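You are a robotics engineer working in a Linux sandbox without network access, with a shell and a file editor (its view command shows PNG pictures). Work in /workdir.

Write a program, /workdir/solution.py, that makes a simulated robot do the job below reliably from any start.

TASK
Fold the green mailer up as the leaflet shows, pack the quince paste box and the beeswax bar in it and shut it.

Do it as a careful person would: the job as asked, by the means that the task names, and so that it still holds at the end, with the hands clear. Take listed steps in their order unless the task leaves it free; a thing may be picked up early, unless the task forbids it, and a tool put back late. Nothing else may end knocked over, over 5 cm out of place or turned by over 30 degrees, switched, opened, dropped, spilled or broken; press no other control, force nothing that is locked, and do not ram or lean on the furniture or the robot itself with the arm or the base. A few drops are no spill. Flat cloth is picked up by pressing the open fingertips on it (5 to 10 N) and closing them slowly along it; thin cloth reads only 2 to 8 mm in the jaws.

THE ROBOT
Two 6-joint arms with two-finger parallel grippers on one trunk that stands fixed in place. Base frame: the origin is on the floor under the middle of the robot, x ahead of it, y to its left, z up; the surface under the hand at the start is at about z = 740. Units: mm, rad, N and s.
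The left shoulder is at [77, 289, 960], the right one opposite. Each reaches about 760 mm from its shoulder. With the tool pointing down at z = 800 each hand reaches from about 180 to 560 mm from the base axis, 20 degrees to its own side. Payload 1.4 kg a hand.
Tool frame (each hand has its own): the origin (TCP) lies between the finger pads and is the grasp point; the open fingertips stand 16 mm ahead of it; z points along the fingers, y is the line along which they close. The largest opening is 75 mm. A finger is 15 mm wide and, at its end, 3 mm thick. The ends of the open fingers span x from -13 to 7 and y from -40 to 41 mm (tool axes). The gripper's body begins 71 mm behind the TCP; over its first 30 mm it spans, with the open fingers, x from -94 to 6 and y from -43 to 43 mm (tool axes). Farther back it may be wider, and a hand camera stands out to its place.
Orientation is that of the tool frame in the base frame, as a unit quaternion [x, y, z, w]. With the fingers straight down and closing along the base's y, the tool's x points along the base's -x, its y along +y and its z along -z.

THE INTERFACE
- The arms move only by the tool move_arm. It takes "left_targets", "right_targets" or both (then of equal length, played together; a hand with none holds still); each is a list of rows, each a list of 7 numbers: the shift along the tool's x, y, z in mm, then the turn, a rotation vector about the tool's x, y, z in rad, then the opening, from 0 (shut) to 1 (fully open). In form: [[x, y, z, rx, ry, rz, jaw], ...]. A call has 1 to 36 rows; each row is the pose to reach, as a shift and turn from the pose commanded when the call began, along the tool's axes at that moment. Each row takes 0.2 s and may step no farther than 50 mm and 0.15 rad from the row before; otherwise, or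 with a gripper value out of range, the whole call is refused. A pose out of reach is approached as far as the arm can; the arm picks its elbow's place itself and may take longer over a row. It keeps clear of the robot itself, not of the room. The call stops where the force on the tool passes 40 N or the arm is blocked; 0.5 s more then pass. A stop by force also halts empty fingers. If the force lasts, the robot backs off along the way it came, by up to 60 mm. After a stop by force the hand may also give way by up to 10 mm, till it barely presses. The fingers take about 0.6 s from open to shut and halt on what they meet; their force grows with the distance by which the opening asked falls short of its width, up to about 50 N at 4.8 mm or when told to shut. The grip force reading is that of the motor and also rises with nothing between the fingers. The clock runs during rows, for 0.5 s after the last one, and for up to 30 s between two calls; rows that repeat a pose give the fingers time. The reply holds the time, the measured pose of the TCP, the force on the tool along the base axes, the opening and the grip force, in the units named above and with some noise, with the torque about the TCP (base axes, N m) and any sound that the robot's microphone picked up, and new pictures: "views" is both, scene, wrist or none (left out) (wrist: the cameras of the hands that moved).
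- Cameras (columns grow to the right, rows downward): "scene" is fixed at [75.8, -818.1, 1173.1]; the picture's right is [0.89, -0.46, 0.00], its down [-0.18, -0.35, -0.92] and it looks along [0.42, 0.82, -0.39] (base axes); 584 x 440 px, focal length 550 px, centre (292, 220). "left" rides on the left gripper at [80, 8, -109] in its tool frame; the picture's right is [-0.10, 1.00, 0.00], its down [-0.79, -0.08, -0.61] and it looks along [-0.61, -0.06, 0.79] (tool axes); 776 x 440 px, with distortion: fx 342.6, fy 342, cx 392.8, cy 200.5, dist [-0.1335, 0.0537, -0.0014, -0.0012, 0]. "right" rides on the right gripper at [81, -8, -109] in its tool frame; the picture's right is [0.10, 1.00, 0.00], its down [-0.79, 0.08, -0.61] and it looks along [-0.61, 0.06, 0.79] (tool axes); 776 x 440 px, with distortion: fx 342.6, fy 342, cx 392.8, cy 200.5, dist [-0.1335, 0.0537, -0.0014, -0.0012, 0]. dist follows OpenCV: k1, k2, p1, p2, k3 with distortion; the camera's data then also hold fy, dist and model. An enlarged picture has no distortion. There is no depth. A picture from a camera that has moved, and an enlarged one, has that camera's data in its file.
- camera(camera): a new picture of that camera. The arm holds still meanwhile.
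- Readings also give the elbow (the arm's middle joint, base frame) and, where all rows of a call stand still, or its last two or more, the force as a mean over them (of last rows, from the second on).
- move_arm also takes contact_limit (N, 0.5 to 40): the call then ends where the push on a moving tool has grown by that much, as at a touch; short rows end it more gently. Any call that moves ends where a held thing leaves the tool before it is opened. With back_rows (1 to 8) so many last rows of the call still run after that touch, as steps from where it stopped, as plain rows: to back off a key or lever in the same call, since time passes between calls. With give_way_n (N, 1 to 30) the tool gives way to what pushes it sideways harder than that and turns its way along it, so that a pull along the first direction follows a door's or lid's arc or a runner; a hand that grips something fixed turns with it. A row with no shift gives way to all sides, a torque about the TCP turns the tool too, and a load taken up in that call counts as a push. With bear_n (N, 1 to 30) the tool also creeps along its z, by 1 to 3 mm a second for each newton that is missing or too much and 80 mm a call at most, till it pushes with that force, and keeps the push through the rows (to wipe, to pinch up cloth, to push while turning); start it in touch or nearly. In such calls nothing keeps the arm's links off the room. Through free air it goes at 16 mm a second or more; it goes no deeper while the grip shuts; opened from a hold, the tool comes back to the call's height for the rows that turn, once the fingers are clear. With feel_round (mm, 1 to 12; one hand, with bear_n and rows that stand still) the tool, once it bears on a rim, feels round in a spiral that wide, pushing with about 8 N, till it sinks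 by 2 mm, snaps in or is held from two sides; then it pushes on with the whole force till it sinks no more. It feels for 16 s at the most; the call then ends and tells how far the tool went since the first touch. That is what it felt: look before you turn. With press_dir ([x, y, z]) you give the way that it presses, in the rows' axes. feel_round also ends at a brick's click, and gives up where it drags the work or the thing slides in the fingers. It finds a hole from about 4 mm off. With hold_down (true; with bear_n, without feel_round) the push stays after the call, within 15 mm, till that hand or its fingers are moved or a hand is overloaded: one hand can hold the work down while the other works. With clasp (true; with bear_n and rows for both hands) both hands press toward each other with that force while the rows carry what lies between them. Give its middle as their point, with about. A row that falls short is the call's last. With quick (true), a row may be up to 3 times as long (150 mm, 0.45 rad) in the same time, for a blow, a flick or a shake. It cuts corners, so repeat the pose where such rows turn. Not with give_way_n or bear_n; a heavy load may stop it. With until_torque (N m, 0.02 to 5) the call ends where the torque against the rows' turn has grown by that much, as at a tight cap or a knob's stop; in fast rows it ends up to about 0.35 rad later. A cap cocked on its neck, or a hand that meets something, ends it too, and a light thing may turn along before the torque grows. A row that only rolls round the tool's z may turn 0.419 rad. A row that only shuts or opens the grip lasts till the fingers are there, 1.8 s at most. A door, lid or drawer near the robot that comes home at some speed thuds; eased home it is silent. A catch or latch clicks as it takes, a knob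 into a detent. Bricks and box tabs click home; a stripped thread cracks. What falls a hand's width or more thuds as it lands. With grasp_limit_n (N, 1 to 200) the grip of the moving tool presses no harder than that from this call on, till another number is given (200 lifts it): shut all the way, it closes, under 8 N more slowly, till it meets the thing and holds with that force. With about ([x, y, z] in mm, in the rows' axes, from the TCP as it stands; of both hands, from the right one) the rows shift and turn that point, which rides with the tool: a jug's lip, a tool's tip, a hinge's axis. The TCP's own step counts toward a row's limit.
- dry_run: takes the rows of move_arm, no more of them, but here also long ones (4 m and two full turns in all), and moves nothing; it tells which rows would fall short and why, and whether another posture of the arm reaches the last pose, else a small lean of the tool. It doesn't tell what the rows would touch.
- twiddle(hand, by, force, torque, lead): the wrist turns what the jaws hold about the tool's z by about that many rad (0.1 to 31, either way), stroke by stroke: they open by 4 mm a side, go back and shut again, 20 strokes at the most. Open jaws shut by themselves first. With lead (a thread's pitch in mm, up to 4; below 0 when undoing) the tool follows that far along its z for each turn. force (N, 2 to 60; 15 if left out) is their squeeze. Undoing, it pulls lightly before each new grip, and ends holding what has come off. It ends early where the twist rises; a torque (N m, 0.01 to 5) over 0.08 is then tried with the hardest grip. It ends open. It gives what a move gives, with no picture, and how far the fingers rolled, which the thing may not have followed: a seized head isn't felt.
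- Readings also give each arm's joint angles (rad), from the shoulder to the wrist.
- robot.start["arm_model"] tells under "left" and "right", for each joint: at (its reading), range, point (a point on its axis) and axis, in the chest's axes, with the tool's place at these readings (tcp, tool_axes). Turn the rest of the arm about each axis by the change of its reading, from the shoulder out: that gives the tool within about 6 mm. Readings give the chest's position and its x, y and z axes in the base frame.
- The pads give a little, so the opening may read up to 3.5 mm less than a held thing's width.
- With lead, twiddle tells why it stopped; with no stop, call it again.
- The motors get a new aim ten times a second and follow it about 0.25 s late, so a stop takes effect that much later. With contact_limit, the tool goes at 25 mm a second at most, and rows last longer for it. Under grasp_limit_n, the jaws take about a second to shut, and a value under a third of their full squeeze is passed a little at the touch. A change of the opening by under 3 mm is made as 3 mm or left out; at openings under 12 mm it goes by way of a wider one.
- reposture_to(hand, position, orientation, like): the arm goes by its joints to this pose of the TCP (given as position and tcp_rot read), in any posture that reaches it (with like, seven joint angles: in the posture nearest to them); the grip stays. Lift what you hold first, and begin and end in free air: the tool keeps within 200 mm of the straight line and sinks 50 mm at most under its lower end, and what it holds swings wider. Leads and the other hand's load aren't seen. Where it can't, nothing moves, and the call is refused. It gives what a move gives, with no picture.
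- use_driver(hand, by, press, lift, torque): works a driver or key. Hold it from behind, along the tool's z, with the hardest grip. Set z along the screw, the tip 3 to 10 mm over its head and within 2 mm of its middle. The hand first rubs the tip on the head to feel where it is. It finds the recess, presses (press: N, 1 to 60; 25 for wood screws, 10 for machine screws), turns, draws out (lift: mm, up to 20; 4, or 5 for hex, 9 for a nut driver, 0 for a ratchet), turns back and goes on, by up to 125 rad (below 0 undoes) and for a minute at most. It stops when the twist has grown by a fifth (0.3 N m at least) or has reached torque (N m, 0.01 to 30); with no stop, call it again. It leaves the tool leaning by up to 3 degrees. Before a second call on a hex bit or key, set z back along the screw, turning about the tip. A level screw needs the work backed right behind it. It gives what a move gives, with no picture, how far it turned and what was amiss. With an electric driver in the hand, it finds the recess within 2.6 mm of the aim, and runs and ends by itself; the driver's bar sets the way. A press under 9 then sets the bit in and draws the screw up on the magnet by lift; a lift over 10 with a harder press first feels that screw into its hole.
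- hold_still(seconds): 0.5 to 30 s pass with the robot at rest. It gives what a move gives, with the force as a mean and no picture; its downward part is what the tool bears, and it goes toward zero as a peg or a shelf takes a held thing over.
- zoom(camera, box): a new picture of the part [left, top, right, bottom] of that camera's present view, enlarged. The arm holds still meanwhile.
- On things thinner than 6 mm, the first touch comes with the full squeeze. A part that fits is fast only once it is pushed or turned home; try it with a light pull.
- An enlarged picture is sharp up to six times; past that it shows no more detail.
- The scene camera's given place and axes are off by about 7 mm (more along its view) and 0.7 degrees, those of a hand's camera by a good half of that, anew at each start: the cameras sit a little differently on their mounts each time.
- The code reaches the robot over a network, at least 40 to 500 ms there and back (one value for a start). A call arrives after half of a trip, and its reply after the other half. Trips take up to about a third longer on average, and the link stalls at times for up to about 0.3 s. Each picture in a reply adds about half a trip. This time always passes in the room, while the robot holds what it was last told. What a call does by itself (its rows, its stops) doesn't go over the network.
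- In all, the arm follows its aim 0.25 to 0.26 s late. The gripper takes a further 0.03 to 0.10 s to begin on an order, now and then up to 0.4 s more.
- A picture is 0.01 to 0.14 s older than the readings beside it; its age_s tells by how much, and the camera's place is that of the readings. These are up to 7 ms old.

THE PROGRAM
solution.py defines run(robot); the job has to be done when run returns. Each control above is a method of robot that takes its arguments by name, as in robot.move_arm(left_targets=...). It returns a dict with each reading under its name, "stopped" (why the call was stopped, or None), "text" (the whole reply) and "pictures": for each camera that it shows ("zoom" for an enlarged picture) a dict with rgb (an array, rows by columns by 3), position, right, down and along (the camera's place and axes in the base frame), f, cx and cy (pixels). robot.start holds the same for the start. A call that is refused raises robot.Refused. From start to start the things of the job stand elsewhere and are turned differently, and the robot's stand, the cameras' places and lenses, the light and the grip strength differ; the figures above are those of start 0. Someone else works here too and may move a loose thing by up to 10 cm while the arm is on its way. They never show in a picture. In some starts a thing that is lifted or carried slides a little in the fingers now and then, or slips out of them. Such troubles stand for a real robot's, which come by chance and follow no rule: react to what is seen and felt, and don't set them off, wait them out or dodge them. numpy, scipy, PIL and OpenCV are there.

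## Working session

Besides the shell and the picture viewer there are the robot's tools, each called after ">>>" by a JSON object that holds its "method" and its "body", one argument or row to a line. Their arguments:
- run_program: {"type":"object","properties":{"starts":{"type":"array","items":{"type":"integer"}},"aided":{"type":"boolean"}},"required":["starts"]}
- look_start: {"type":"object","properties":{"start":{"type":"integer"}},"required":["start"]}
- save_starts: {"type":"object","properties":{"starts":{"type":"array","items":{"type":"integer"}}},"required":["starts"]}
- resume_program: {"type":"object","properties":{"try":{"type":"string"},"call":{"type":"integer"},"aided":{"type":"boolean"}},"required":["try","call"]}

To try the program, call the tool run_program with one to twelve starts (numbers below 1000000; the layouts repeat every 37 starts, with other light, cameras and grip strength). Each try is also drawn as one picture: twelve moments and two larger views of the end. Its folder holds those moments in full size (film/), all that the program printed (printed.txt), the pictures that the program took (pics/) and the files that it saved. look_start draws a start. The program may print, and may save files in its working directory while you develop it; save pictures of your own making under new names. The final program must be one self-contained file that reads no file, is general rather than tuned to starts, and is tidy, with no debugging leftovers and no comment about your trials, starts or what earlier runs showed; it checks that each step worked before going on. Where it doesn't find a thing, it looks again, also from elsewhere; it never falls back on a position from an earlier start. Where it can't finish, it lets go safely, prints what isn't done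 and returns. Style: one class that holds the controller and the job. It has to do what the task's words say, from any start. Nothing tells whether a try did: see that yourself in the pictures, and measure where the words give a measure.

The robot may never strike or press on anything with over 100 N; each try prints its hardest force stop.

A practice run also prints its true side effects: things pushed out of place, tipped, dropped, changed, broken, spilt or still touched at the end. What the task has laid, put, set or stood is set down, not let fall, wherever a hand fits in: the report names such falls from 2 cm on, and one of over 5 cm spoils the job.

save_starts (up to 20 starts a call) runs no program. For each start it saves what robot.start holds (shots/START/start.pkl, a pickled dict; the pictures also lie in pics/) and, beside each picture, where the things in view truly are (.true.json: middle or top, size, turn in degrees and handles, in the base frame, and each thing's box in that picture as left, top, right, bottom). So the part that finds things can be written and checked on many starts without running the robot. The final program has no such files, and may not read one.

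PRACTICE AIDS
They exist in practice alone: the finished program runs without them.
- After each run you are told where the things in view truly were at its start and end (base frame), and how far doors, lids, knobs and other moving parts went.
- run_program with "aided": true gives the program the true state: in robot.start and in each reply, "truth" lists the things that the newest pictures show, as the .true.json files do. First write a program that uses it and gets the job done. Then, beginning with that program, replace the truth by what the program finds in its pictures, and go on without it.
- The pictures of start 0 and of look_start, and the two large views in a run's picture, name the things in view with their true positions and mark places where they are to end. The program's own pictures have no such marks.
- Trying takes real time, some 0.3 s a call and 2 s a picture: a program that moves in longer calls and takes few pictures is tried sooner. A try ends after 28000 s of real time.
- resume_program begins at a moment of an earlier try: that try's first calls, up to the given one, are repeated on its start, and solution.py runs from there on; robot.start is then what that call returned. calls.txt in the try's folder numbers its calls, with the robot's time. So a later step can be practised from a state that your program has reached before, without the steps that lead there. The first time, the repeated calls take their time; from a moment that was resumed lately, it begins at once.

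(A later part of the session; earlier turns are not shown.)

```bash
cd /workdir && cat dev/lib.py && cat dev/kin.py
```

```text
import numpy as np, pickle, os
from scipy.spatial.transform import Rotation as Rot
np.set_printoptions(precision=1,suppress=True,linewidth=170)
def unit(v):
    v=np.asarray(v,float); return v/np.linalg.norm(v)
def rv(v): return Rot.from_rotvec(v).as_matrix()
def Rz(d): return rv([0,0,np.radians(d)])
def frame(z,x):
    z=unit(z); x=np.asarray(x,float); x=unit(x-z*(x@z)); return np.column_stack([x,np.cross(z,x),z])
DOWN=np.diag([-1.,1,-1])
class Bot:
    def __init__(s,robot):
        s.r=robot; s.last=robot.start if 'left_position' in robot.start else robot.hold_still(seconds=0.5); s.scene=None; s.cmd={}; s.jaw={}; s.truth={}
        for h in ('left','right'):
            s.cmd[h]=s.pose(h); s.jaw[h]=min(1,s.last[h+'_opening']/75)
        s.note(robot.start)
    def note(s,r):
        for t in r.get('truth',[]) or []: s.truth[t['name'].replace('green mailer ','')]=t
    def pose(s,h):
        return np.array(s.last[h+'_position'],float),Rot.from_quat(s.last[h+'_tcp_rot']).as_matrix()
    def angles(s):
        return {k:t['now'] for k,t in s.truth.items() if 'now' in t}
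    def move(s,paths,step=30,turn=0.12,**kw):
        rows={}
        n=max(len(p) for p in paths.values())
        seq={h:[] for h in paths}; cur={h:(*s.cmd[h],s.jaw[h]) for h in paths}
        for i in range(n):
            k=1; nxt={}
            for h,p in paths.items():
                w=p[min(i,len(p)-1)]; a=cur[h]
                nxt[h]=(np.array(w[0],float),a[1] if len(w)<2 or w[1] is None else w[1],a[2] if len(w)<3 else w[2])
                k=max(k,int(np.ceil(np.linalg.norm(nxt[h][0]-a[0])/step)),int(np.ceil(Rot.from_matrix(a[1].T@nxt[h][1]).magnitude()/turn)))
            for h in paths:
                a,b=cur[h],nxt[h]; d=Rot.from_matrix(a[1].T@b[1]).as_rotvec()
                for j in range(1,k+1): seq[h].append((a[0]+(b[0]-a[0])*j/k,a[1]@rv(d*j/k),b[2]))
                cur[h]=b
        N=len(next(iter(seq.values())))
        views=kw.pop('views','none')
        for i in range(0,N,36):
            arg={}
            for h in paths:
                p0,R0=s.cmd[h]
                arg[h+'_targets']=[[*map(float,R0.T@(p-p0)),*map(float,Rot.from_matrix(R0.T@R).as_rotvec()),float(j)] for p,R,j in seq[h][i:i+36]]
            r=s.r.move_arm(**arg,**kw,views=views if i+36>=N else 'none'); s.last=r; s.note(r)
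            ex=[l for l in r['text'].split('\n') if not l.startswith(('left_','right_','time','chest','left joints allow','right joints allow','stops so far')) and 'changed by as much' not in l]
            if ex: print('  !!',ex)
            for h in paths:
                p,R,j=seq[h][i:i+36][-1]; s.cmd[h]=(p,R); s.jaw[h]=j
            if r['stopped'] or 'out of reach' in r['text']:
                for h in paths: s.cmd[h]=s.pose(h)
                break
        return r
    def show(s,tag,hs=('left','right')):
        for h in hs:
            p,R=s.pose(h)
            print(tag,h,'p',p,'cmd-p',s.cmd[h][0]-p,'rot err',np.degrees(Rot.from_matrix(s.cmd[h][1]@R.T).as_rotvec()),'F',s.last[h+'_contact_force'],'open',s.last[h+'_opening'],(s.last['stopped'] or '')[:70])
    def zoom_at(s,P,size):
        if s.scene is None:
            r=s.r.start if 'scene' in s.r.start['pictures'] else s.r.camera(camera='scene'); s.note(r); s.scene=r['pictures']['scene']
        c=s.scene
        d=np.array(P)-c['position']; z=d@c['along']; u=c['cx']+c['f']*(d@c['right'])/z; v=c['cy']+c['f']*(d@c['down'])/z
        w=c['f']*size/z/2; h=w*440/584
        u=np.clip(u,w,584-w); v=np.clip(v,h,440-h)
        r=s.r.zoom(camera='scene',box=[int(u-w),int(v-h),int(u+w),int(v+h)]); s.note(r); return r

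def mailer(b):
    t=b.truth['green mailer']; return np.array([*t['centre'][:2],740.]),Rz(t['yaw'])
def look(b,P=None,size=700):
    b.zoom_at(mailer(b)[0]+[0,0,40] if P is None else P,size)
    t=b.truth['green mailer']
    print('   box',t['centre'],t['yaw'],t['tilt'],{''.join(w[0] for w in k.split()):round(v) for k,v in b.angles().items() if abs(v)>0.6})
def tool(az,tilt,roll=0):
    return Rz(az)@rv([0,-np.radians(tilt),0])@DOWN@Rz(roll)
def at(P,R,off=(0,0,16),jaw=0):
    return (np.array(P,float)-R@np.array(off,float),R,jaw)
def touch(b,h,depth=25,lim=4):
    p=b.cmd[h][0]; b.move({h:[(p-[0,0,depth],)]},step=3,contact_limit=lim); b.show('touch',[h])
def hold(b,h,n=10):
    p,R=b.cmd[h]; b.move({h:[(p,)]*8},bear_n=n,hold_down=True,press_dir=list(R.T@[0,0,-1.])); b.show('hold',[h])
Z=np.array([0,0,1.])
def rel(b,h,d,bear=None,**kw):
    p,R=b.cmd[h]
    if bear: kw.update(bear_n=bear,press_dir=list(R.T@-Z))
    return b.move({h:[(p+np.array(d,float),)]},**kw)
def sync(b,h): b.cmd[h]=b.pose(h)
def press(b,h,n,rows=6,**kw):
    p,R=b.cmd[h]; b.move({h:[(p,)]*rows},bear_n=n,press_dir=list(R.T@-Z),**kw); b.cmd[h]=(np.r_[p[:2],b.pose(h)[0][2]],R)
def short(b,h,tag):
    print(tag,'tip',b.pose(h)[0],'lag',b.cmd[h][0]-b.pose(h)[0],'F',b.last[h+'_contact_force'],end='')
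def lean(U,deg,xdir):
    """tool whose pads face along U, tip leading by deg, tool x near xdir"""
    z=-Z*np.cos(np.radians(deg))+U*np.sin(np.radians(deg)); x=np.cross(U,Z); x=x*np.sign(x@np.array(xdir,float))
    R=frame(z,x); return R,(0,-np.sign(R[:,1]@U)*37.5,16)
def edge_lift(b,h,E,U,L,top,deg=15,pre=11,xdir=(-1,0,0),step=2):
    R,off=lean(U,deg,xdir)
    b.move({h:[at(E-U*12+Z*60,R,off,1),at(E-U*12+Z*5,R,off,1)]})
    press(b,h,4,rows=8)
    rel(b,h,U*(12+pre),bear=2,step=2); short(b,h,'in'); print()
    p=b.cmd[h][0]
    way=[(p+Z*2+Z*L*np.sin(a)+U*L*(1-np.cos(a)),) for a in np.radians(np.linspace(0,top,7)[1:])]
    b.move({h:way[:1]},step=step); b.move({h:way[1:]},step=5); short(b,h,'top')
def T(d): return np.tan(np.radians(d))
def padcorner(R,P): return (7,-np.sign(R[:,1]@P)*37.5,16)
def nip(b,h,E,P,R,lift,pre=22,bear=3):
    """E edge point on table, P push dir, lift=list of offsets of edge"""
    off=padcorner(R,P)
    b.move({h:[at(E-P*12+Z*50,R,off,1),at(E-P*12+Z*4,R,off,1)]})
    press(b,h,4,rows=6); short(b,h,'land'); print()
    p=b.cmd[h][0]
    rel(b,h,P*(12+pre),bear=bear,step=4); short(b,h,'in'); print('  moved',(b.pose(h)[0]-p)@P)
    p=np.r_[b.cmd[h][0][:2],b.pose(h)[0][2]]; b.cmd[h]=(p,R)
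    b.move({h:[(p+d,) for d in lift]},step=5); short(b,h,'top'); print()
import sys,builtins
def quiet():
    f=open('log.txt','w'); sys.stdout=f
def variant(): return int(os.getcwd().split('start')[-1])//37
from kin import ik
def tipz(b,h,off): p,R=b.pose(h); return (p+R@np.array(off,float))
import numpy as np
Z=np.array([0,0,1.])
LO=np.array([-2.583,-1.536,0.035,-1.536,-1.536,-2.059]); HI=np.array([3.019,2.059,3.054,1.536,1.536,2.059])
def ik(h,p,R):
    """joint angles, margin (rad; <0 infeasible), elbow, j4, wrist"""
    s=1 if h=='left' else -1
    W=p-166.7*R[:,2]-43.8*R[:,0]; o=np.array([60,300.*s,960]); d=W-o
    q1=np.arctan2(d[1],d[0]); e=np.array([np.cos(q1),np.sin(q1),0]); n=np.cross(Z,e)
    z=R[:,2]; a=np.arctan2(z@e,z[2])%(2*np.pi); l=e*np.sin(a)+Z*np.cos(a)
    ax5=e*np.cos(a)-Z*np.sin(a)
    q5=np.arctan2(np.cross(l,z)@ax5,l@z)
    q6=np.arctan2(np.cross(ax5,R[:,0])@z,ax5@R[:,0])
    J4=W-74*l; r=(J4-o)@e-20; hh=J4[2]-960; D=np.hypot(r,hh)
    c=(D*D-264**2-252.2**2)/(2*264*252.2)
    if abs(c)>1: return None,-(D-516.2)/100-0.3,None,J4,W
    b=np.arccos(c); q2=np.arctan2(r,hh)-np.arctan2(252.2*np.sin(b),264+252.2*np.cos(b)); q3=b+0.2402
    q=np.array([q1,q2,q3,a-q2-q3,q5,q6])
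    m=min((q-LO).min(),(HI-q).min(),b)
    return q,m,o+e*(20+264*np.sin(q2))+Z*264*np.cos(q2),J4,W
if __name__=='__main__':
    import pickle
    from scipy.spatial.transform import Rotation as Rot
    for k in (0,4,7):
        s=pickle.load(open(f'/workdir/shots/{k}/start.pkl','rb'))
        for h in ('left','right'):
            print(np.round(ik(h,np.array(s[h+'_position']),Rot.from_quat(s[h+'_tcp_rot']).as_matrix())[0],3),s[h+'_joint angles'],s['arm_model'][h]['range'][0],s['arm_model'][h]['point'][0],s['chest position'])
```

```bash
cd /workdir && cat dev/hand.py && cat dev/top.py && cat dev/rect.py && cat dev/mont.py dev/last.sh && cat solution.py
```

```text
import numpy as np
from kin import ik
def boxpts(lo,hi,s=8):
    g=[np.linspace(a,b,max(2,int((b-a)/s)+1)) for a,b in zip(lo,hi)]
    P=np.stack(np.meshgrid(*g,indexing='ij'),-1).reshape(-1,3)
    return P[((P==lo)|(P==hi)).any(1)]
def cyl(c,ax,r,h0,h1):
    ax=np.array(ax,float); a=np.cross(ax,[.3,.5,.8]); a/=np.linalg.norm(a); b=np.cross(ax,a)
    return np.array([c+ax*h+r*(a*np.cos(t)+b*np.sin(t)) for h in np.linspace(h0,h1,max(2,int((h1-h0)/10))) for t in np.linspace(0,6.28,20)[:-1]])
D=[0,15,30,45,60,70,80]; XL=[-7,-16,-28,-44,-68,-94,-94]; TH=[3,5,7.5,12,18,23,25]
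def finger(sg,w):
    o=[]
    for d in np.arange(0,81,4.):
        xl=np.interp(d,D,XL); t=np.interp(d,D,TH)
        for x in np.linspace(xl,7,max(3,int((7-xl)/6))):
            o+= [(x,sg*w/2,16-d),(x,sg*(w/2+t),16-d)]
    return np.array(o)
def hand(jaw,h='right'):
    s=1 if h=='left' else -1
    return dict(f1=finger(1,75*jaw),f2=finger(-1,75*jaw),body=boxpts([-80,-48,-98],[-6,48,-66]),motor=cyl(np.array([-44,0,0.]),[0,0,1],30,-195,-98),
        cam=np.r_[np.array([87,8*s,-119])+boxpts([-14]*3,[14]*3),[(x,0,-125) for x in range(-14,80,8)]])
def arm(h,p,R,jaw):
    o={k:p+v@R.T for k,v in hand(jaw,h).items()}
    q,m,E,J4,W=ik(h,p,R)
    if q is None: return o,m
    e=np.array([np.cos(q[0]),np.sin(q[0]),0]); n=np.cross([0,0,1.],e); l=(W-J4)/74; a5=np.cross(l,n)
    o['j5']=cyl(W,a5,30,30,85); o['j4']=cyl(J4,n,34,-36,36); f=(J4-E)/np.linalg.norm(J4-E); o['fore']=cyl(E+np.cross(f,n)*20,f,40,0,230)
    return o,m
if __name__=='__main__':
    import pickle,cv2,top
    from scipy.spatial.transform import Rotation as Rot
    T=[]
    for k,h in ((1,'left'),(12,'left'),(15,'right'),(19,'right'),(3,'right'),(10,'left')):
        s=pickle.load(open(f'/workdir/shots/{k}/start.pkl','rb')); c=s['pictures']['scene']
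        o,_=arm(h,np.array(s[h+'_position']),Rot.from_quat(s[h+'_tcp_rot']).as_matrix(),1)
        u,v,_=top.project(c,np.concatenate([o[k] for k in o if k!='fore'])); cu,cv=(u.min()+u.max())/2,(v.min()+v.max())/2; z=400/max(np.ptp(u),np.ptp(v))
        im=cv2.warpAffine(np.ascontiguousarray(c['rgb']),np.array([[z,0,250-z*cu],[0,z,230-z*cv]]),(500,460),flags=cv2.INTER_CUBIC)
        im=(255*(im/255)**.6).astype('u1')
        for key,P in o.items():
            u,v,_=top.project(c,P); q=np.c_[250+z*(u-cu),230+z*(v-cv)].astype('i4')
            if key in('f1','f2','cam'):
                for a in q[::3]: cv2.circle(im,tuple(map(int,a)),0,(255,255,0))
            else: cv2.polylines(im,[cv2.convexHull(q)],True,(255,0,0))
        T.append(im)
    cv2.imwrite('/workdir/pics/m.png',np.vstack([np.hstack(T[:3]),np.hstack(T[3:])])[...,::-1])
import numpy as np,pickle,cv2,sys
def project(c,P):
    d=P-np.array(c['position']); z=d@np.array(c['along']); x=d@np.array(c['right'])/z; y=d@np.array(c['down'])/z
    r2=x*x+y*y; ok=(z>20)&(r2<2.2)
    if c.get('dist') is not None:
        k1,k2,p1,p2,k3=c['dist']; s=1+k1*r2+k2*r2*r2
        x,y=x*s+2*p1*x*y+p2*(r2+2*x*x),y*s+p1*(r2+2*y*y)+2*p2*x*y
    return c['cx']+c['f']*x,c['cy']+c.get('fy',c['f'])*y,ok
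def top(c,s=4):
    X,Y=np.meshgrid(np.arange(1000,0,-s),np.arange(640,-640,-s),indexing='ij')
    u,v,ok=project(c,np.stack([X,Y,np.full(X.shape,741.)],-1))
    im=cv2.remap(np.ascontiguousarray(c['rgb']),u.astype('f'),v.astype('f'),cv2.INTER_LINEAR); im[~ok]=0
    return im
if __name__=='__main__':
    tiles=[]
    for k in range(20):
        s=pickle.load(open(f'/workdir/shots/{k}/start.pkl','rb'))
        im=top(s['pictures']['scene'])
        for h in ('left','right'):
            w=top(s['pictures'][h]); m=(w.astype(int).max(-1)-w.min(-1)>22)|((im.max(-1)<70)&(w.max(-1)>0)); im[m]=w[m]
        for x in (200,400,700): im[(1000-x)//4,::3]=(255,255,0) if x!=400 else (0,255,255)
        im[::3,160]=(0,255,255)
        cv2.putText(im,str(k),(4,18),0,.6,(255,0,255),2); tiles.append(im)
    cv2.imwrite('/workdir/pics/m.png',np.vstack([np.hstack(tiles[i:i+5]) for i in range(0,20,5)])[...,::-1])
import numpy as np,pickle,cv2,json,top
from lib import Rz
T=[]
for k,cam in ((1,'scene'),(10,'scene'),(15,'left')):
    s=pickle.load(open(f'/workdir/shots/{k}/start.pkl','rb')); c=s['pictures'][cam]
    t=[x for x in json.load(open(f'/workdir/shots/{k}/pics/000_scene.true.json')) if x['name']=='green mailer'][0]
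    V,U=np.meshgrid(np.arange(330,-150,-1.),np.arange(-260,260,1.),indexing='ij')
    P=np.stack([U,V,0*U],-1)@Rz(t['yaw']).T+[*t['centre'][:2],743]
    u,v,ok=top.project(c,P); im=cv2.remap(np.ascontiguousarray(c['rgb']),u.astype('f'),v.astype('f'),cv2.INTER_CUBIC)
    T.append(im)
cv2.imwrite('/workdir/pics/m.png',np.hstack(T)[...,::-1])
import sys,glob
from PIL import Image,ImageDraw
# mont.py out cols scale files...
out,cols,sc=sys.argv[1],int(sys.argv[2]),float(sys.argv[3]); fs=sys.argv[4:]
ims=[Image.open(f).convert('RGB') for f in fs]
w=int(max(i.width for i in ims)*sc);h=int(max(i.height for i in ims)*sc)
W=Image.new('RGB',(w*cols,h*((len(ims)+cols-1)//cols)))
for k,(i,f) in enumerate(zip(ims,fs)):
    i=i.resize((int(i.width*sc),int(i.height*sc)),Image.LANCZOS); ImageDraw.Draw(i).text((3,3),f.split('/')[-1][:-4],fill=(255,255,0))
    W.paste(i,((k%cols)*w,(k//cols)*h))
W.save(out)
#!/bin/bash
# usage: last.sh [cols] [scale] [glob]
d=$(ls -d /workdir/runs/* | sort -V | tail -1); echo $d
python3 /workdir/dev/mont.py /workdir/pics/m.png ${1:-4} ${2:-0.7} $(ls $d/pics/${3:-*zoom.png} | tail -${4:-16})
import sys,os,time
sys.path.insert(0,'/workdir/dev')
from lib import *
def run(robot):
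    b=Bot(robot)
    M=Rz(-99);U,V=M[:,0],M[:,1];c=np.array([395,-9,740.]);W=lambda *p:c+M@np.array(p,float)
    def rows(h,ps):
        p0,R0=b.cmd[h]
        return [[*map(float,R0.T@(p-p0)),*map(float,Rot.from_matrix(R0.T@R).as_rotvec()),j] for p,R,j in ps]
    print(b.last['left_joint angles'],b.last['left_elbow'],b.last['right_joint angles'],b.last['right_elbow'])
    RB=frame(-Z+V*T(15)-U*T(12),U+V*T(10)); off=padcorner(RB,V)
    for v in (-160,-134,-90,-50):
      for z in (5,40,90):
        ps=[at(W(u,v,z),RB,off,1) for u in np.arange(130,-41,-5)]
        print(v,z,robot.dry_run(right_targets=rows('right',ps))['text'].replace('right hand would fall short','')[:10],robot.dry_run(right_targets=rows('right',ps))['text'][-150:].split('(')[-1][:70])
    b.move({'right':[at(W(120,-134,40),RB,off,1),at(W(0,-134,40),RB,off,1)]},step=5); print((tipz(b,'right',off)-c)@M, b.last['right_joint angles'])
    b.move({'left':[(b.cmd['left'][0]+Z*15,)]})
    b.move({'right':[at(W(0,-134,40),RB,off,1)]},step=5); print((tipz(b,'right',off)-c)@M)
    robot.camera(camera='left');robot.camera(camera='right')
```

View /workdir/start0/pics/000_scene.png

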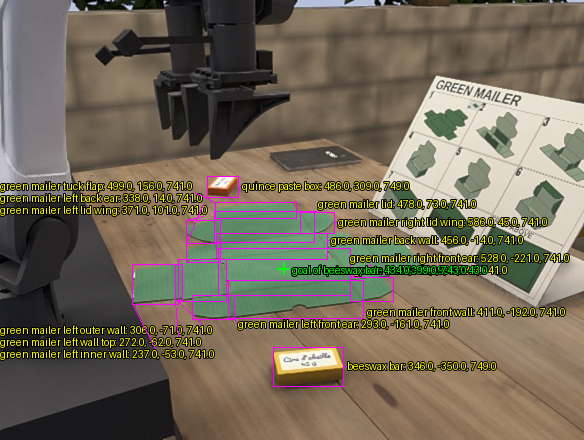

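View /workdir/start0/pics/000_right.png

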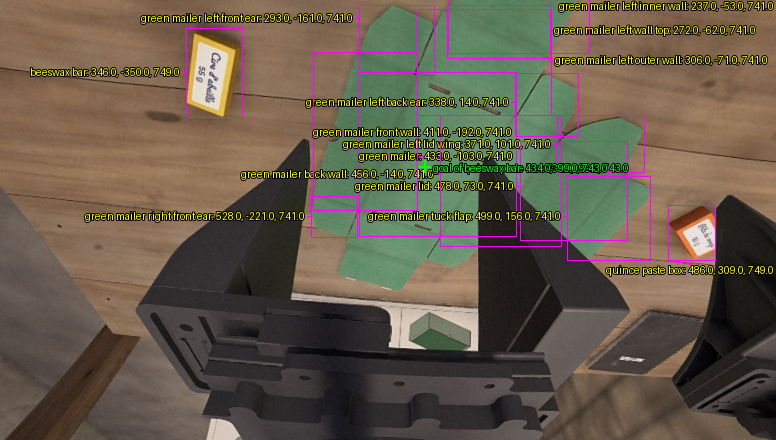

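```bash
cd /workdir && python3 -c "
import json
d=json.load(open('shots/15/pics/000_left.true.json'))
print(d.keys())
for t in d['things']: print(t)
"; ls pics | head -50
```

```text
dict_keys(['time_s', 'things'])
{'name': 'green mailer', 'centre': [312.0, -63.0, 741.0], 'size': [196.0, 118.0, 3.0], 'yaw': -84.0, 'tilt': 0, 'foot_top_z': [740.0, 743.0], 'box': [88, -47, 346, 136]}
{'name': 'quince paste box', 'centre': [329.0, 341.0, 749.0], 'size': [85.0, 48.0, 19.0], 'yaw': 90.0, 'tilt': 0, 'foot_top_z': [740.0, 759.0], 'box': [612, -6, 753, 70]}
{'name': 'green mailer inside', 'top': [316.0, -63.0, 743.0], 'size': [152.0, 91.0], 'yaw': -84.0}
{'name': 'beeswax bar', 'centre': [508.0, -264.0, 749.0], 'size': [78.0, 42.0, 18.0], 'yaw': 160.0, 'tilt': 0, 'foot_top_z': [740.0, 758.0], 'box': [117, 201, 168, 255]}
{'name': 'green mailer left wall top', 'centre': [295.0, 103.0, 741.0], 'moves': 'turns', 'axis': [0.99, 0.1, 0.0], 'pivot': [296.0, 99.0, 741.0], 'now': 0.0, 'shut_open': [90.0, 0.0], 'box': [387, -49, 417, 78]}
{'name': 'green mailer left outer wall', 'centre': [299.0, 67.0, 741.0], 'moves': 'turns', 'axis': [0.99, 0.1, 0.0], 'pivot': [302.0, 34.0, 741.0], 'now': -0.0, 'shut_open': [90.0, 0.0], 'box': [298, -49, 413, 95]}
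{'name': 'green mailer left inner wall', 'centre': [292.0, 138.0, 741.0], 'handles': [[289.0, 162.0, 741.0]], 'moves': 'turns', 'axis': [0.99, 0.1, 0.0], 'pivot': [295.0, 106.0, 741.0], 'now': 0.0, 'shut_open': [90.0, 0.0], 'box': [395, -49, 489, 77]}
{'name': 'green mailer left back ear', 'centre': [390.0, 66.0, 741.0], 'handles': [[384.0, 87.0, 741.0]], 'moves': 'turns', 'axis': [0.99, 0.1, 0.0], 'pivot': [394.0, 40.0, 741.0], 'now': 0.0, 'shut_open': [90.0, 0.0], 'box': [342, 87, 406, 150]}
{'name': 'green mailer left front ear', 'centre': [210.0, 48.0, 741.0], 'handles': [[212.0, 69.0, 741.0]], 'moves': 'turns', 'axis': [0.99, 0.1, 0.0], 'pivot': [211.0, 22.0, 741.0], 'now': -0.0, 'shut_open': [90.0, 0.0]}
{'name': 'green mailer left lid wing', 'centre': [482.0, 66.0, 741.0], 'handles': [[491.0, 91.0, 741.0]], 'moves': 'turns', 'axis': [0.99, 0.1, 0.0], 'pivot': [482.0, 42.0, 741.0], 'now': 0.0, 'shut_open': [90.0, 0.0], 'box': [353, 153, 417, 223]}
{'name': 'green mailer back wall', 'centre': [403.0, -54.0, 741.0], 'moves': 'turns', 'axis': [0.1, -0.99, 0.0], 'pivot': [371.0, -57.0, 741.0], 'now': -0.0, 'shut_open': [90.0, 0.0], 'box': [172, 95, 361, 182]}
{'name': 'green mailer front wall', 'centre': [221.0, -73.0, 741.0], 'moves': 'turns', 'axis': [-0.1, 0.99, 0.0], 'pivot': [253.0, -69.0, 741.0], 'now': 0.0, 'shut_open': [90.0, 0.0], 'box': [43, -48, 298, 16]}
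{'name': 'green mailer lid', 'centre': [493.0, -45.0, 741.0], 'moves': 'turns', 'axis': [0.1, -0.99, 0.0], 'pivot': [436.0, -51.0, 741.0], 'now': -0.0, 'shut_open': [90.0, 0.0], 'box': [211, 153, 377, 236]}
{'name': 'green mailer right inner wall', 'centre': [333.0, -264.0, 741.0], 'handles': [[335.0, -289.0, 741.0]], 'moves': 'turns', 'axis': [-0.99, -0.1, 0.0], 'pivot': [330.0, -233.0, 741.0], 'now': 0.0, 'shut_open': [90.0, 0.0], 'box': [-44, 34, 118, 154]}
{'name': 'green mailer right back ear', 'centre': [414.0, -175.0, 741.0], 'handles': [[412.0, -196.0, 741.0]], 'moves': 'turns', 'axis': [-0.99, -0.1, 0.0], 'pivot': [414.0, -148.0, 741.0], 'now': 0.0, 'shut_open': [90.0, 0.0], 'box': [136, 135, 205, 183]}
{'name': 'green mailer right wall top', 'centre': [329.0, -229.0, 741.0], 'moves': 'turns', 'axis': [-0.99, -0.1, 0.0], 'pivot': [329.0, -226.0, 741.0], 'now': 0.0, 'shut_open': [90.0, 0.0], 'box': [22, 37, 123, 146]}
all.png
leaf.png
m.png
```

```bash
cd /workdir/dev && sed -i "s/json.load(open(f'\/workdir\/shots\/{k}\/pics\/000_scene.true.json'))/json.load(open(f'\/workdir\/shots\/{k}\/pics\/000_scene.true.json'))['things']/" rect.py && python3 rect.py && ls ../runs/*/pics | grep -c zoom; ls ../runs/017_start0/pics | head -30; cat ../runs/017_start0/pics/*zoom.json | head -40
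```

```text
456
000_left.json
000_left.png
000_right.json
000_right.png
000_scene.json
000_scene.png
011_zoom.json
011_zoom.png
013_zoom.json
013_zoom.png
016_zoom.json
016_zoom.png
022_zoom.json
022_zoom.png
030_zoom.json
030_zoom.png
032_zoom.json
032_zoom.png
040_zoom.json
040_zoom.png
042_zoom.json
042_zoom.png
050_zoom.json
050_zoom.png
{"position": [75.8, -818.1, 1173.1], "right": [0.8881, -0.4597, 0.0], "down": [-0.1794, -0.3466, -0.9207], "along": [0.4233, 0.8177, -0.3902], "f": 1192.8, "cx": 347.3, "cy": 240.6, "age_s": 0.042}{"position": [75.8, -818.1, 1173.1], "right": [0.8881, -0.4597, 0.0], "down": [-0.1794, -0.3466, -0.9207], "along": [0.4233, 0.8177, -0.3902], "f": 1192.8, "cx": 347.3, "cy": 240.6, "age_s": 0.038}{"position": [75.8, -818.1, 1173.1], "right": [0.8881, -0.4597, 0.0], "down": [-0.1794, -0.3466, -0.9207], "along": [0.4233, 0.8177, -0.3902], "f": 1192.8, "cx": 347.3, "cy": 240.6, "age_s": 0.094}{"position": [75.8, -818.1, 1173.1], "right": [0.8881, -0.4597, 0.0], "down": [-0.1794, -0.3466, -0.9207], "along": [0.4233, 0.8177, -0.3902], "f": 738.2, "cx": 302.1, "cy": 186.5, "age_s": 0.04}{"position": [75.8, -818.1, 1173.1], "right": [0.8881, -0.4597, 0.0], "down": [-0.1794, -0.3466, -0.9207], "along": [0.4233, 0.8177, -0.3902], "f": 1361.8, "cx": 279.6, "cy": 67.8, "age_s": 0.046}{"position": [75.8, -818.1, 1173.1], "right": [0.8881, -0.4597, 0.0], "down": [-0.1794, -0.3466, -0.9207], "along": [0.4233, 0.8177, -0.3902], "f": 735.4, "cx": 300.7, "cy": 184.6, "age_s": 0.087}{"position": [75.8, -818.1, 1173.1], "right": [0.8881, -0.4597, 0.0], "down": [-0.1794, -0.3466, -0.9207], "along": [0.4233, 0.8177, -0.3902], "f": 1361.8, "cx": 279.6, "cy": 67.8, "age_s": 0.045}{"position": [75.8, -818.1, 1173.1], "right": [0.8881, -0.4597, 0.0], "down": [-0.1794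, -0.3466, -0.9207], "along": [0.4233, 0.8177, -0.3902], "f": 735.4, "cx": 300.7, "cy": 184.6, "age_s": 0.076}{"position": [75.8, -818.1, 1173.1], "right": [0.8881, -0.4597, 0.0], "down": [-0.1794, -0.3466, -0.9207], "along": [0.4233, 0.8177, -0.3902], "f": 1360.4, "cx": 277.2, "cy": 66.7, "age_s": 0.035}
```

View /workdir/pics/m.png

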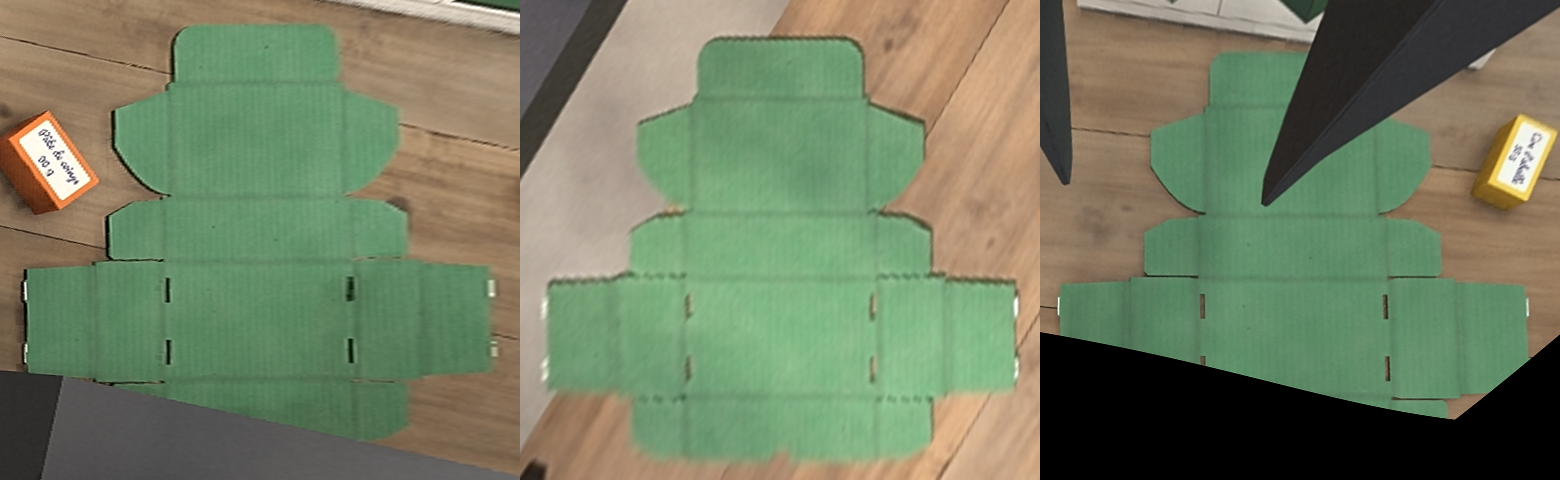

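```bash
cd /workdir && grep -ril "farm box" runs | head; ls runs/017_start0 runs/003_start19; tail -5 runs/003_start19/printed.txt; cat runs/017_start0/calls.txt | head -20
```

```text
runs/003_start19:
calls.txt
film
film.png
pics
printed.txt
solution.py

runs/017_start0:
calls.txt
film
film.png
pics
printed.txt
solution.py
chest position: [-0.0, -0.0, 960.0]
chest axes: [[1.0, 0.0, 0.0001], [0.0, 1.0, -0.0001], [-0.0001, 0.0001, 1.0]]
e left p [ 327.3  301.8 1000.2] cmd-p [ 2.7 -1.8 -0.2] rot err [-0.3  0.2 -0.3] F [-0.7, 0.1, -0.5] open 75.0 None
e right p [ 351.6 -249.1  805. ] cmd-p [-1.1 -0.6  4. ] rot err [-0.   0.  -0.1] F [0.4, -0.5, -1.6] open 0.0 None
right hand would fall short: row 1 (row 1: joint 4 at its end (1 is at the shoulder); short by 208.0 mm and 0.0 rad; no clear posture reaches the last pose from here)
1 2.5 s move_arm
2 5.1 s move_arm
3 6.7 s move_arm
4 8.9 s move_arm
5 11.9 s move_arm
6 14.3 s move_arm
7 17.9 s move_arm
8 18.0 s zoom
9 20.7 s move_arm
10 20.8 s zoom
11 23.1 s move_arm
12 23.2 s zoom
13 24.1 s move_arm
14 26.9 s move_arm
15 30.5 s move_arm
16 33.1 s move_arm
17 33.2 s zoom
18 34.9 s move_arm
19 37.1 s move_arm
20 40.1 s move_arm
```

```bash
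cd /workdir && python3 -c "
import json,glob
for k in range(20):
    T={}
    for f in glob.glob(f'shots/{k}/pics/*.true.json'):
        for t in json.load(open(f))['things']: T[t['name']]=t
    g=lambda n:(T[n]['centre'][:2]+[T[n]['yaw']]) if n in T else None
    print(k,g('green mailer'),g('quince paste box'),g('beeswax bar'),[n for n in T if not n.startswith(('green','quince','bees'))])
"; cd dev; python3 top.py
```

```text
0 [433.0, -103.0, -14.0] [486.0, 309.0, 53.0] [346.0, -350.0, -18.0] []
1 [279.0, 91.0, -77.0] [381.0, 347.0, -132.0] [475.0, -203.0, 108.0] []
2 [373.0, -18.0, -157.0] [354.0, 252.0, -157.0] [339.0, -413.0, -126.0] []
3 [312.0, -161.0, -142.0] [434.0, 173.0, -82.0] [228.0, -406.0, 163.0] []
4 [395.0, -9.0, -99.0] [544.0, 204.0, 60.0] [527.0, -245.0, 70.0] []
5 [440.0, -136.0, -93.0] [580.0, 202.0, -148.0] [573.0, -419.0, 103.0] []
6 [305.0, 28.0, -68.0] [508.0, 252.0, 176.0] [328.0, -264.0, 132.0] []
7 [444.0, 126.0, -132.0] [657.0, 319.0, -84.0] [538.0, -228.0, -136.0] []
8 [438.0, 55.0, -114.0] [488.0, 378.0, 94.0] [529.0, -341.0, 67.0] []
9 [497.0, -8.0, 131.0] [462.0, 294.0, -64.0] [449.0, -372.0, 138.0] []
10 [445.0, -118.0, 31.0] [608.0, 191.0, 109.0] [526.0, -414.0, -122.0] []
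11 [324.0, -78.0, -68.0] [320.0, 281.0, -91.0] [283.0, -449.0, 76.0] []
12 [436.0, 91.0, -81.0] [579.0, 464.0, 54.0] [519.0, -208.0, -176.0] []
13 [444.0, 84.0, -56.0] [458.0, 395.0, -163.0] [530.0, -339.0, -37.0] []
14 [435.0, -82.0, -52.0] [517.0, 210.0, 74.0] [383.0, -374.0, 174.0] []
15 [312.0, -63.0, -84.0] [329.0, 341.0, 90.0] [508.0, -264.0, 160.0] []
16 [513.0, -86.0, 139.0] [369.0, 291.0, 55.0] [591.0, -377.0, 52.0] []
17 [386.0, 92.0, -62.0] [417.0, 376.0, 7.0] [510.0, -211.0, -64.0] []
18 [422.0, -140.0, -56.0] [440.0, 288.0, 166.0] [545.0, -458.0, 174.0] []
19 [299.0, -20.0, -65.0] [366.0, 311.0, 95.0] [454.0, -371.0, 31.0] []
```

View /workdir/pics/m.png

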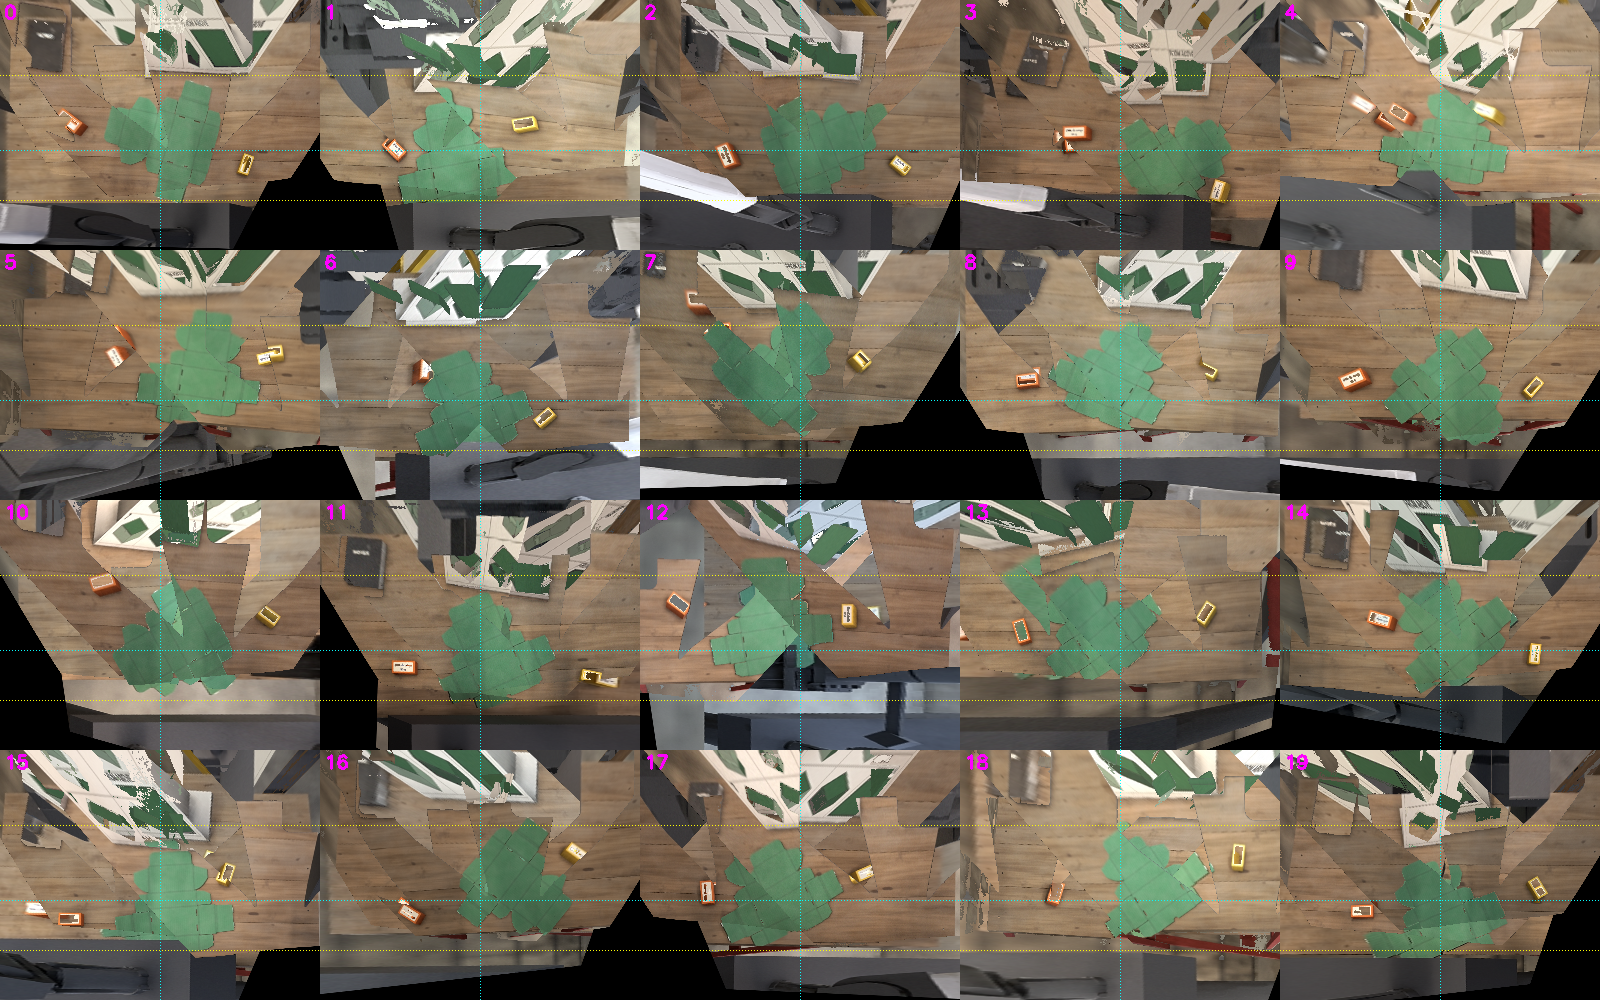

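```bash
mkdir -p /workdir/dev && cd /workdir/dev && cat > core.py <<'EOF'
import numpy as np
import cv2
from scipy.spatial.transform import Rotation

HANDS = ("left", "right")
SIDE = {"left": 1, "right": -1}
X, Y, Z = np.eye(3)
TABLE = 740.0
CARD = 3.0
OPEN = 75.0


def unit(v):
    v = np.asarray(v, float)
    return v / np.linalg.norm(v)


def spin(axis, degrees):
    return Rotation.from_rotvec(np.radians(degrees) * np.asarray(axis, float)).as_matrix()


def sin(degrees):
    return np.sin(np.radians(degrees))


def cos(degrees):
    return np.cos(np.radians(degrees))


def tan(degrees):
    return np.tan(np.radians(degrees))


def wrap(degrees):
    return (degrees + 180) % 360 - 180


def frame(z, x):
    z = unit(z)
    x = unit(np.asarray(x, float) - z * (np.asarray(x, float) @ z))
    return np.column_stack([x, np.cross(z, x), z])


HALF = [(0, -124), (128, -122), (152, -108), (152, -62), (165, -59), (170, -55), (234, -51), (234, 51), (170, 55), (165, 59),
        (152, 62), (152, 108), (128, 122), (90, 124), (125, 145), (146, 185), (146, 212), (87, 234), (83, 282), (68, 297), (0, 297)]
OUTLINE = np.array(HALF + [(-u, v) for u, v in HALF[-2:0:-1]], float)


class Core:
    def __init__(self, robot):
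        self.robot = robot
        self.state = robot.start
        self.aim = {h: self.pose(h) for h in HANDS}
        self.jaw = {h: min(OPEN, self.state[h + "_opening"]) for h in HANDS}
        self.centre = None
        self.axes = None

    def pose(self, hand):
        return (np.array(self.state[hand + "_position"], float),
                Rotation.from_quat(self.state[hand + "_tcp_rot"]).as_matrix())

    def spot(self, u, v, z=0.0):
        return self.centre + self.axes @ np.array([u, v, z], float)

    def local(self, point):
        return (np.asarray(point, float) - self.centre) @ self.axes

    @property
    def yaw(self):
        return np.degrees(np.arctan2(self.axes[1, 0], self.axes[0, 0]))

    def move(self, ways, step=40.0, turn=0.13, **options):
        """Play waypoints (position, rotation, opening in mm) of one or both hands; None keeps a value."""
        rows = {h: [] for h in ways}
        now = {h: (*self.aim[h], self.jaw[h]) for h in ways}
        for i in range(max(map(len, ways.values()))):
            goal = {}
            for h, way in ways.items():
                point = (*way[min(i, len(way) - 1)], None, None)
                goal[h] = tuple(now[h][k] if point[k] is None else point[k] for k in range(3))
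            twist = {h: Rotation.from_matrix(now[h][1].T @ goal[h][1]).as_rotvec() for h in ways}
            count = int(np.ceil(max(max(np.linalg.norm(goal[h][0] - now[h][0]) / step,
                                        np.linalg.norm(twist[h]) / turn, 1e-3) for h in ways)))
            for h in ways:
                for t in np.arange(1, count + 1) / count:
                    rows[h].append((now[h][0] + (goal[h][0] - now[h][0]) * t,
                                    now[h][1] @ Rotation.from_rotvec(twist[h] * t).as_matrix(), goal[h][2]))
            now = goal
        press = options.pop("press", None)
        for first in range(0, len(rows[h]), 36):
            for h in ways:
                p0, r0 = self.aim[h]
                part = rows[h][first:first + 36]
                options[h + "_targets"] = [[*map(float, (p - p0) @ r0), *map(float, Rotation.from_matrix(r0.T @ r).as_rotvec()),
                                            float(np.clip(jaw / OPEN, 0, 1))] for p, r, jaw in part]
                self.aim[h], self.jaw[h] = part[-1][:2], part[-1][2]
                if press is not None:
                    options["press_dir"] = [float(a) for a in press @ r0]
            self.state = self.robot.move_arm(views="none", **options)
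            self.note()
            if self.state["stopped"] or "out of reach" in self.state["text"]:
                for h in ways:
                    self.aim[h] = self.pose(h)
                return False
        return True

    def note(self):
        pass

    def sync(self, *hands):
        for h in hands:
            self.aim[h] = self.pose(h)

    def shift(self, hand, by, **options):
        return self.move({hand: [(self.aim[hand][0] + by,)]}, **options)

    def stay(self, hands, rows, **options):
        return self.move({h: [(None,)] * rows for h in hands}, **options)

    @staticmethod
    def place(point, rotation, jaw=0.0, facing=None):
        """Waypoint that puts the shut fingertips, or the tip of the pad that faces that way, on the point."""
        offset = np.array([0.0, 0.0, 16.0])
        if facing is not None:
            offset[1] = -np.sign(rotation[:, 1] @ facing) * jaw / 2
        return np.asarray(point, float) - rotation @ offset, rotation, jaw

    def tip(self, hand, facing=None, aimed=False):
        p, r = self.aim[hand] if aimed else self.pose(hand)
        return p - self.place(np.zeros(3), r, self.jaw[hand], facing)[0]
EOF
cat > dbg.py <<'EOF'
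import sys,os,time,numpy as np
from core import *
np.set_printoptions(precision=1,suppress=True,linewidth=170)
def variant(): return int(os.getcwd().split('start')[-1])//37
class Dbg:
    truth=None; scene=None
    def setup(s):
        sys.stdout=open('log.txt','w',buffering=1)
        s.truth={}; s.take(s.robot.start)
    def take(s,r):
        for t in r.get('truth',[]) or []: s.truth[t['name'].replace('green mailer ','')]=t
    def note(s):
        ex=[l for l in s.state['text'].split('\n') if l and not l.startswith(('left_','right_','time','chest','left joints allow','right joints allow','stops so far')) and 'changed by as much' not in l]
        if ex: print('  !!',s.state['time'],ex)
    def true_pose(s):
        t=s.truth['green mailer']; s.centre=np.array([*t['centre'][:2],TABLE]); s.axes=spin(Z,t['yaw'])
    def ang(s,k): return s.truth[k]['now']
    def look(s,tag='',size=650,P=None,update=False):
        if s.scene is None:
            r=s.robot.start if 'scene' in s.robot.start.get('pictures',{}) else s.robot.camera(camera='scene'); s.take(r); s.scene=r['pictures']['scene']
        if s.centre is None: s.true_pose()
        c=s.scene; P=s.spot(0,30,60) if P is None else P
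        d=np.array(P)-c['position']; z=d@c['along']; u=c['cx']+c['f']*(d@c['right'])/z; v=c['cy']+c['f']*(d@c['down'])/z
        w=min(c['f']*size/z/2,291); h=w*440/584
        u=np.clip(u,w,584-w); v=np.clip(v,h,440-h)
        r=s.robot.zoom(camera='scene',box=[int(u-w),int(v-h),int(u+w),int(v+h)]); s.take(r)
        t=s.truth['green mailer']
        print('#',tag,'t',r.get('time'),'box',t['centre'],t['yaw'],t['tilt'],{''.join(w[0] for w in k.split()):round(v['now']) for k,v in s.truth.items() if 'now' in v and abs(v['now'])>0.6})
        if update: s.true_pose()
    def show(s,tag,h,facing=None):
        a=s.local(s.tip(h,facing,True)); m=s.local(s.tip(h,facing))
        print(' ',tag,h,'tip',m,'lag',a-m,'F',np.array(s.state[h+'_contact_force'])@s.axes,'open',s.state[h+'_opening'])
EOF
cat > s1.py <<'EOF'
from core import *
class S1(Core):
    def upright(self, hand, point, tilt=12.0):
        out = unit([point[0] - 60, point[1] - 300 * SIDE[hand], 0])
        return frame(-Z + out * tan(tilt), -X)

    def drag(self, centre, yaw, force=6.0):
        c0, yaw0 = self.centre, self.yaw
        turn = wrap(yaw - yaw0)
        reach = lambda c, a: (OUTLINE @ spin(Z, a)[0, :2]).max() + c[0]
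        limit = max(reach(c0, yaw0), reach(centre, yaw)) + 5
        n = int(max(abs(turn) / 5, np.linalg.norm(centre - c0) / 15, 2))
        way = []
        for t in np.linspace(0, 1, n + 1):
            c, a = c0 + (centre - c0) * t, yaw0 + turn * t
            way.append((c - X * max(0, reach(c, a) - limit), spin(Z, a)))
        grid = np.array([(u, v, CARD) for u in range(-210, 211, 15) for v in range(-100, 281, 15)
                         if cv2.pointPolygonTest(OUTLINE.astype("f"), (u, v), True) > 20
                         and not (70 < abs(u) < 112 and abs(v) < 60) and not (abs(u) > 80 and 45 < abs(v) < 77)], float)
        track = np.array([c + grid @ r.T for c, r in way])
        near = min(365.0, self.spot(0, 60)[0] - 50)
        cost = {}
        for h in HANDS:
            span = np.hypot(track[..., 0] - 60, track[..., 1] - 300 * SIDE[h]).max(0)
            cost[h] = np.maximum(0, span - 490) + 2 * np.maximum(0, near - track[..., 0].min(0))
        gap = (track[:, :, None, 1] - track[:, None, :, 1]).min(0)
        total = cost["left"][:, None] + cost["right"][None] + np.maximum(0, 180 - gap) - 0.1 * np.minimum(gap, 260)
        pick = dict(zip(HANDS, np.unravel_index(total.argmin(), total.shape)))
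        print('pick', {h: grid[pick[h]] for h in HANDS}, total.min(), gap[pick['left'], pick['right']])
        tool = frame(-Z + X * tan(14), -X)
        path = {h: track[:, pick[h]] for h in HANDS}
        self.move({h: [self.place(path[h][0] + Z * 40, tool)] for h in HANDS})
        self.sync(*HANDS)
        self.move({h: [self.place(path[h][0] + Z * 4, tool)] for h in HANDS})
        down = dict(bear_n=force, press=-Z)
        self.stay(HANDS, 6, **down)
        for h in HANDS: self.show('pressed', h)
        z = {h: self.tip(h, aimed=True) - path[h][0] for h in HANDS}
        landed = {h: self.tip(h) - path[h][0] for h in HANDS}
        self.move({h: [self.place(p + z[h], tool) for p in path[h][1:]] for h in HANDS}, **down)
        for h in HANDS: self.show('dragged', h)
        self.look('dragged')
        miss = {h: (path[h][-1] + landed[h] - self.tip(h)) * (1, 1, 0) for h in HANDS}
        print('miss', miss)
        self.move({h: [(self.aim[h][0] + miss[h],)] for h in HANDS}, step=8, **down)
        for h in HANDS: self.show('more', h)
        self.move({h: [(np.r_[self.pose(h)[0][:2], self.aim[h][0][2]],), (np.r_[self.pose(h)[0][:2], self.aim[h][0][2] + 60],)] for h in HANDS})
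        self.sync(*HANDS)
EOF
cat > /workdir/solution.py <<'EOF'
import sys
sys.path.insert(0,'/workdir/dev')
from dbg import *
from s1 import *
class J(Dbg,S1): pass
def run(robot):
    j=J(robot); j.setup(); j.true_pose()
    if variant()==0:
        j.look('o',330,j.spot(130,30)); j.look('o',330,j.spot(60,200)); j.look('o',330,j.spot(0,-50))
    yaw=0 if abs(j.yaw)<90 else 180
    j.drag(np.array([np.clip(j.spot(0,60)[0],365,420),0,TABLE]),yaw,force=[6,3,12][variant()])
    j.look('end')
EOF
```

```text
(no output)
```

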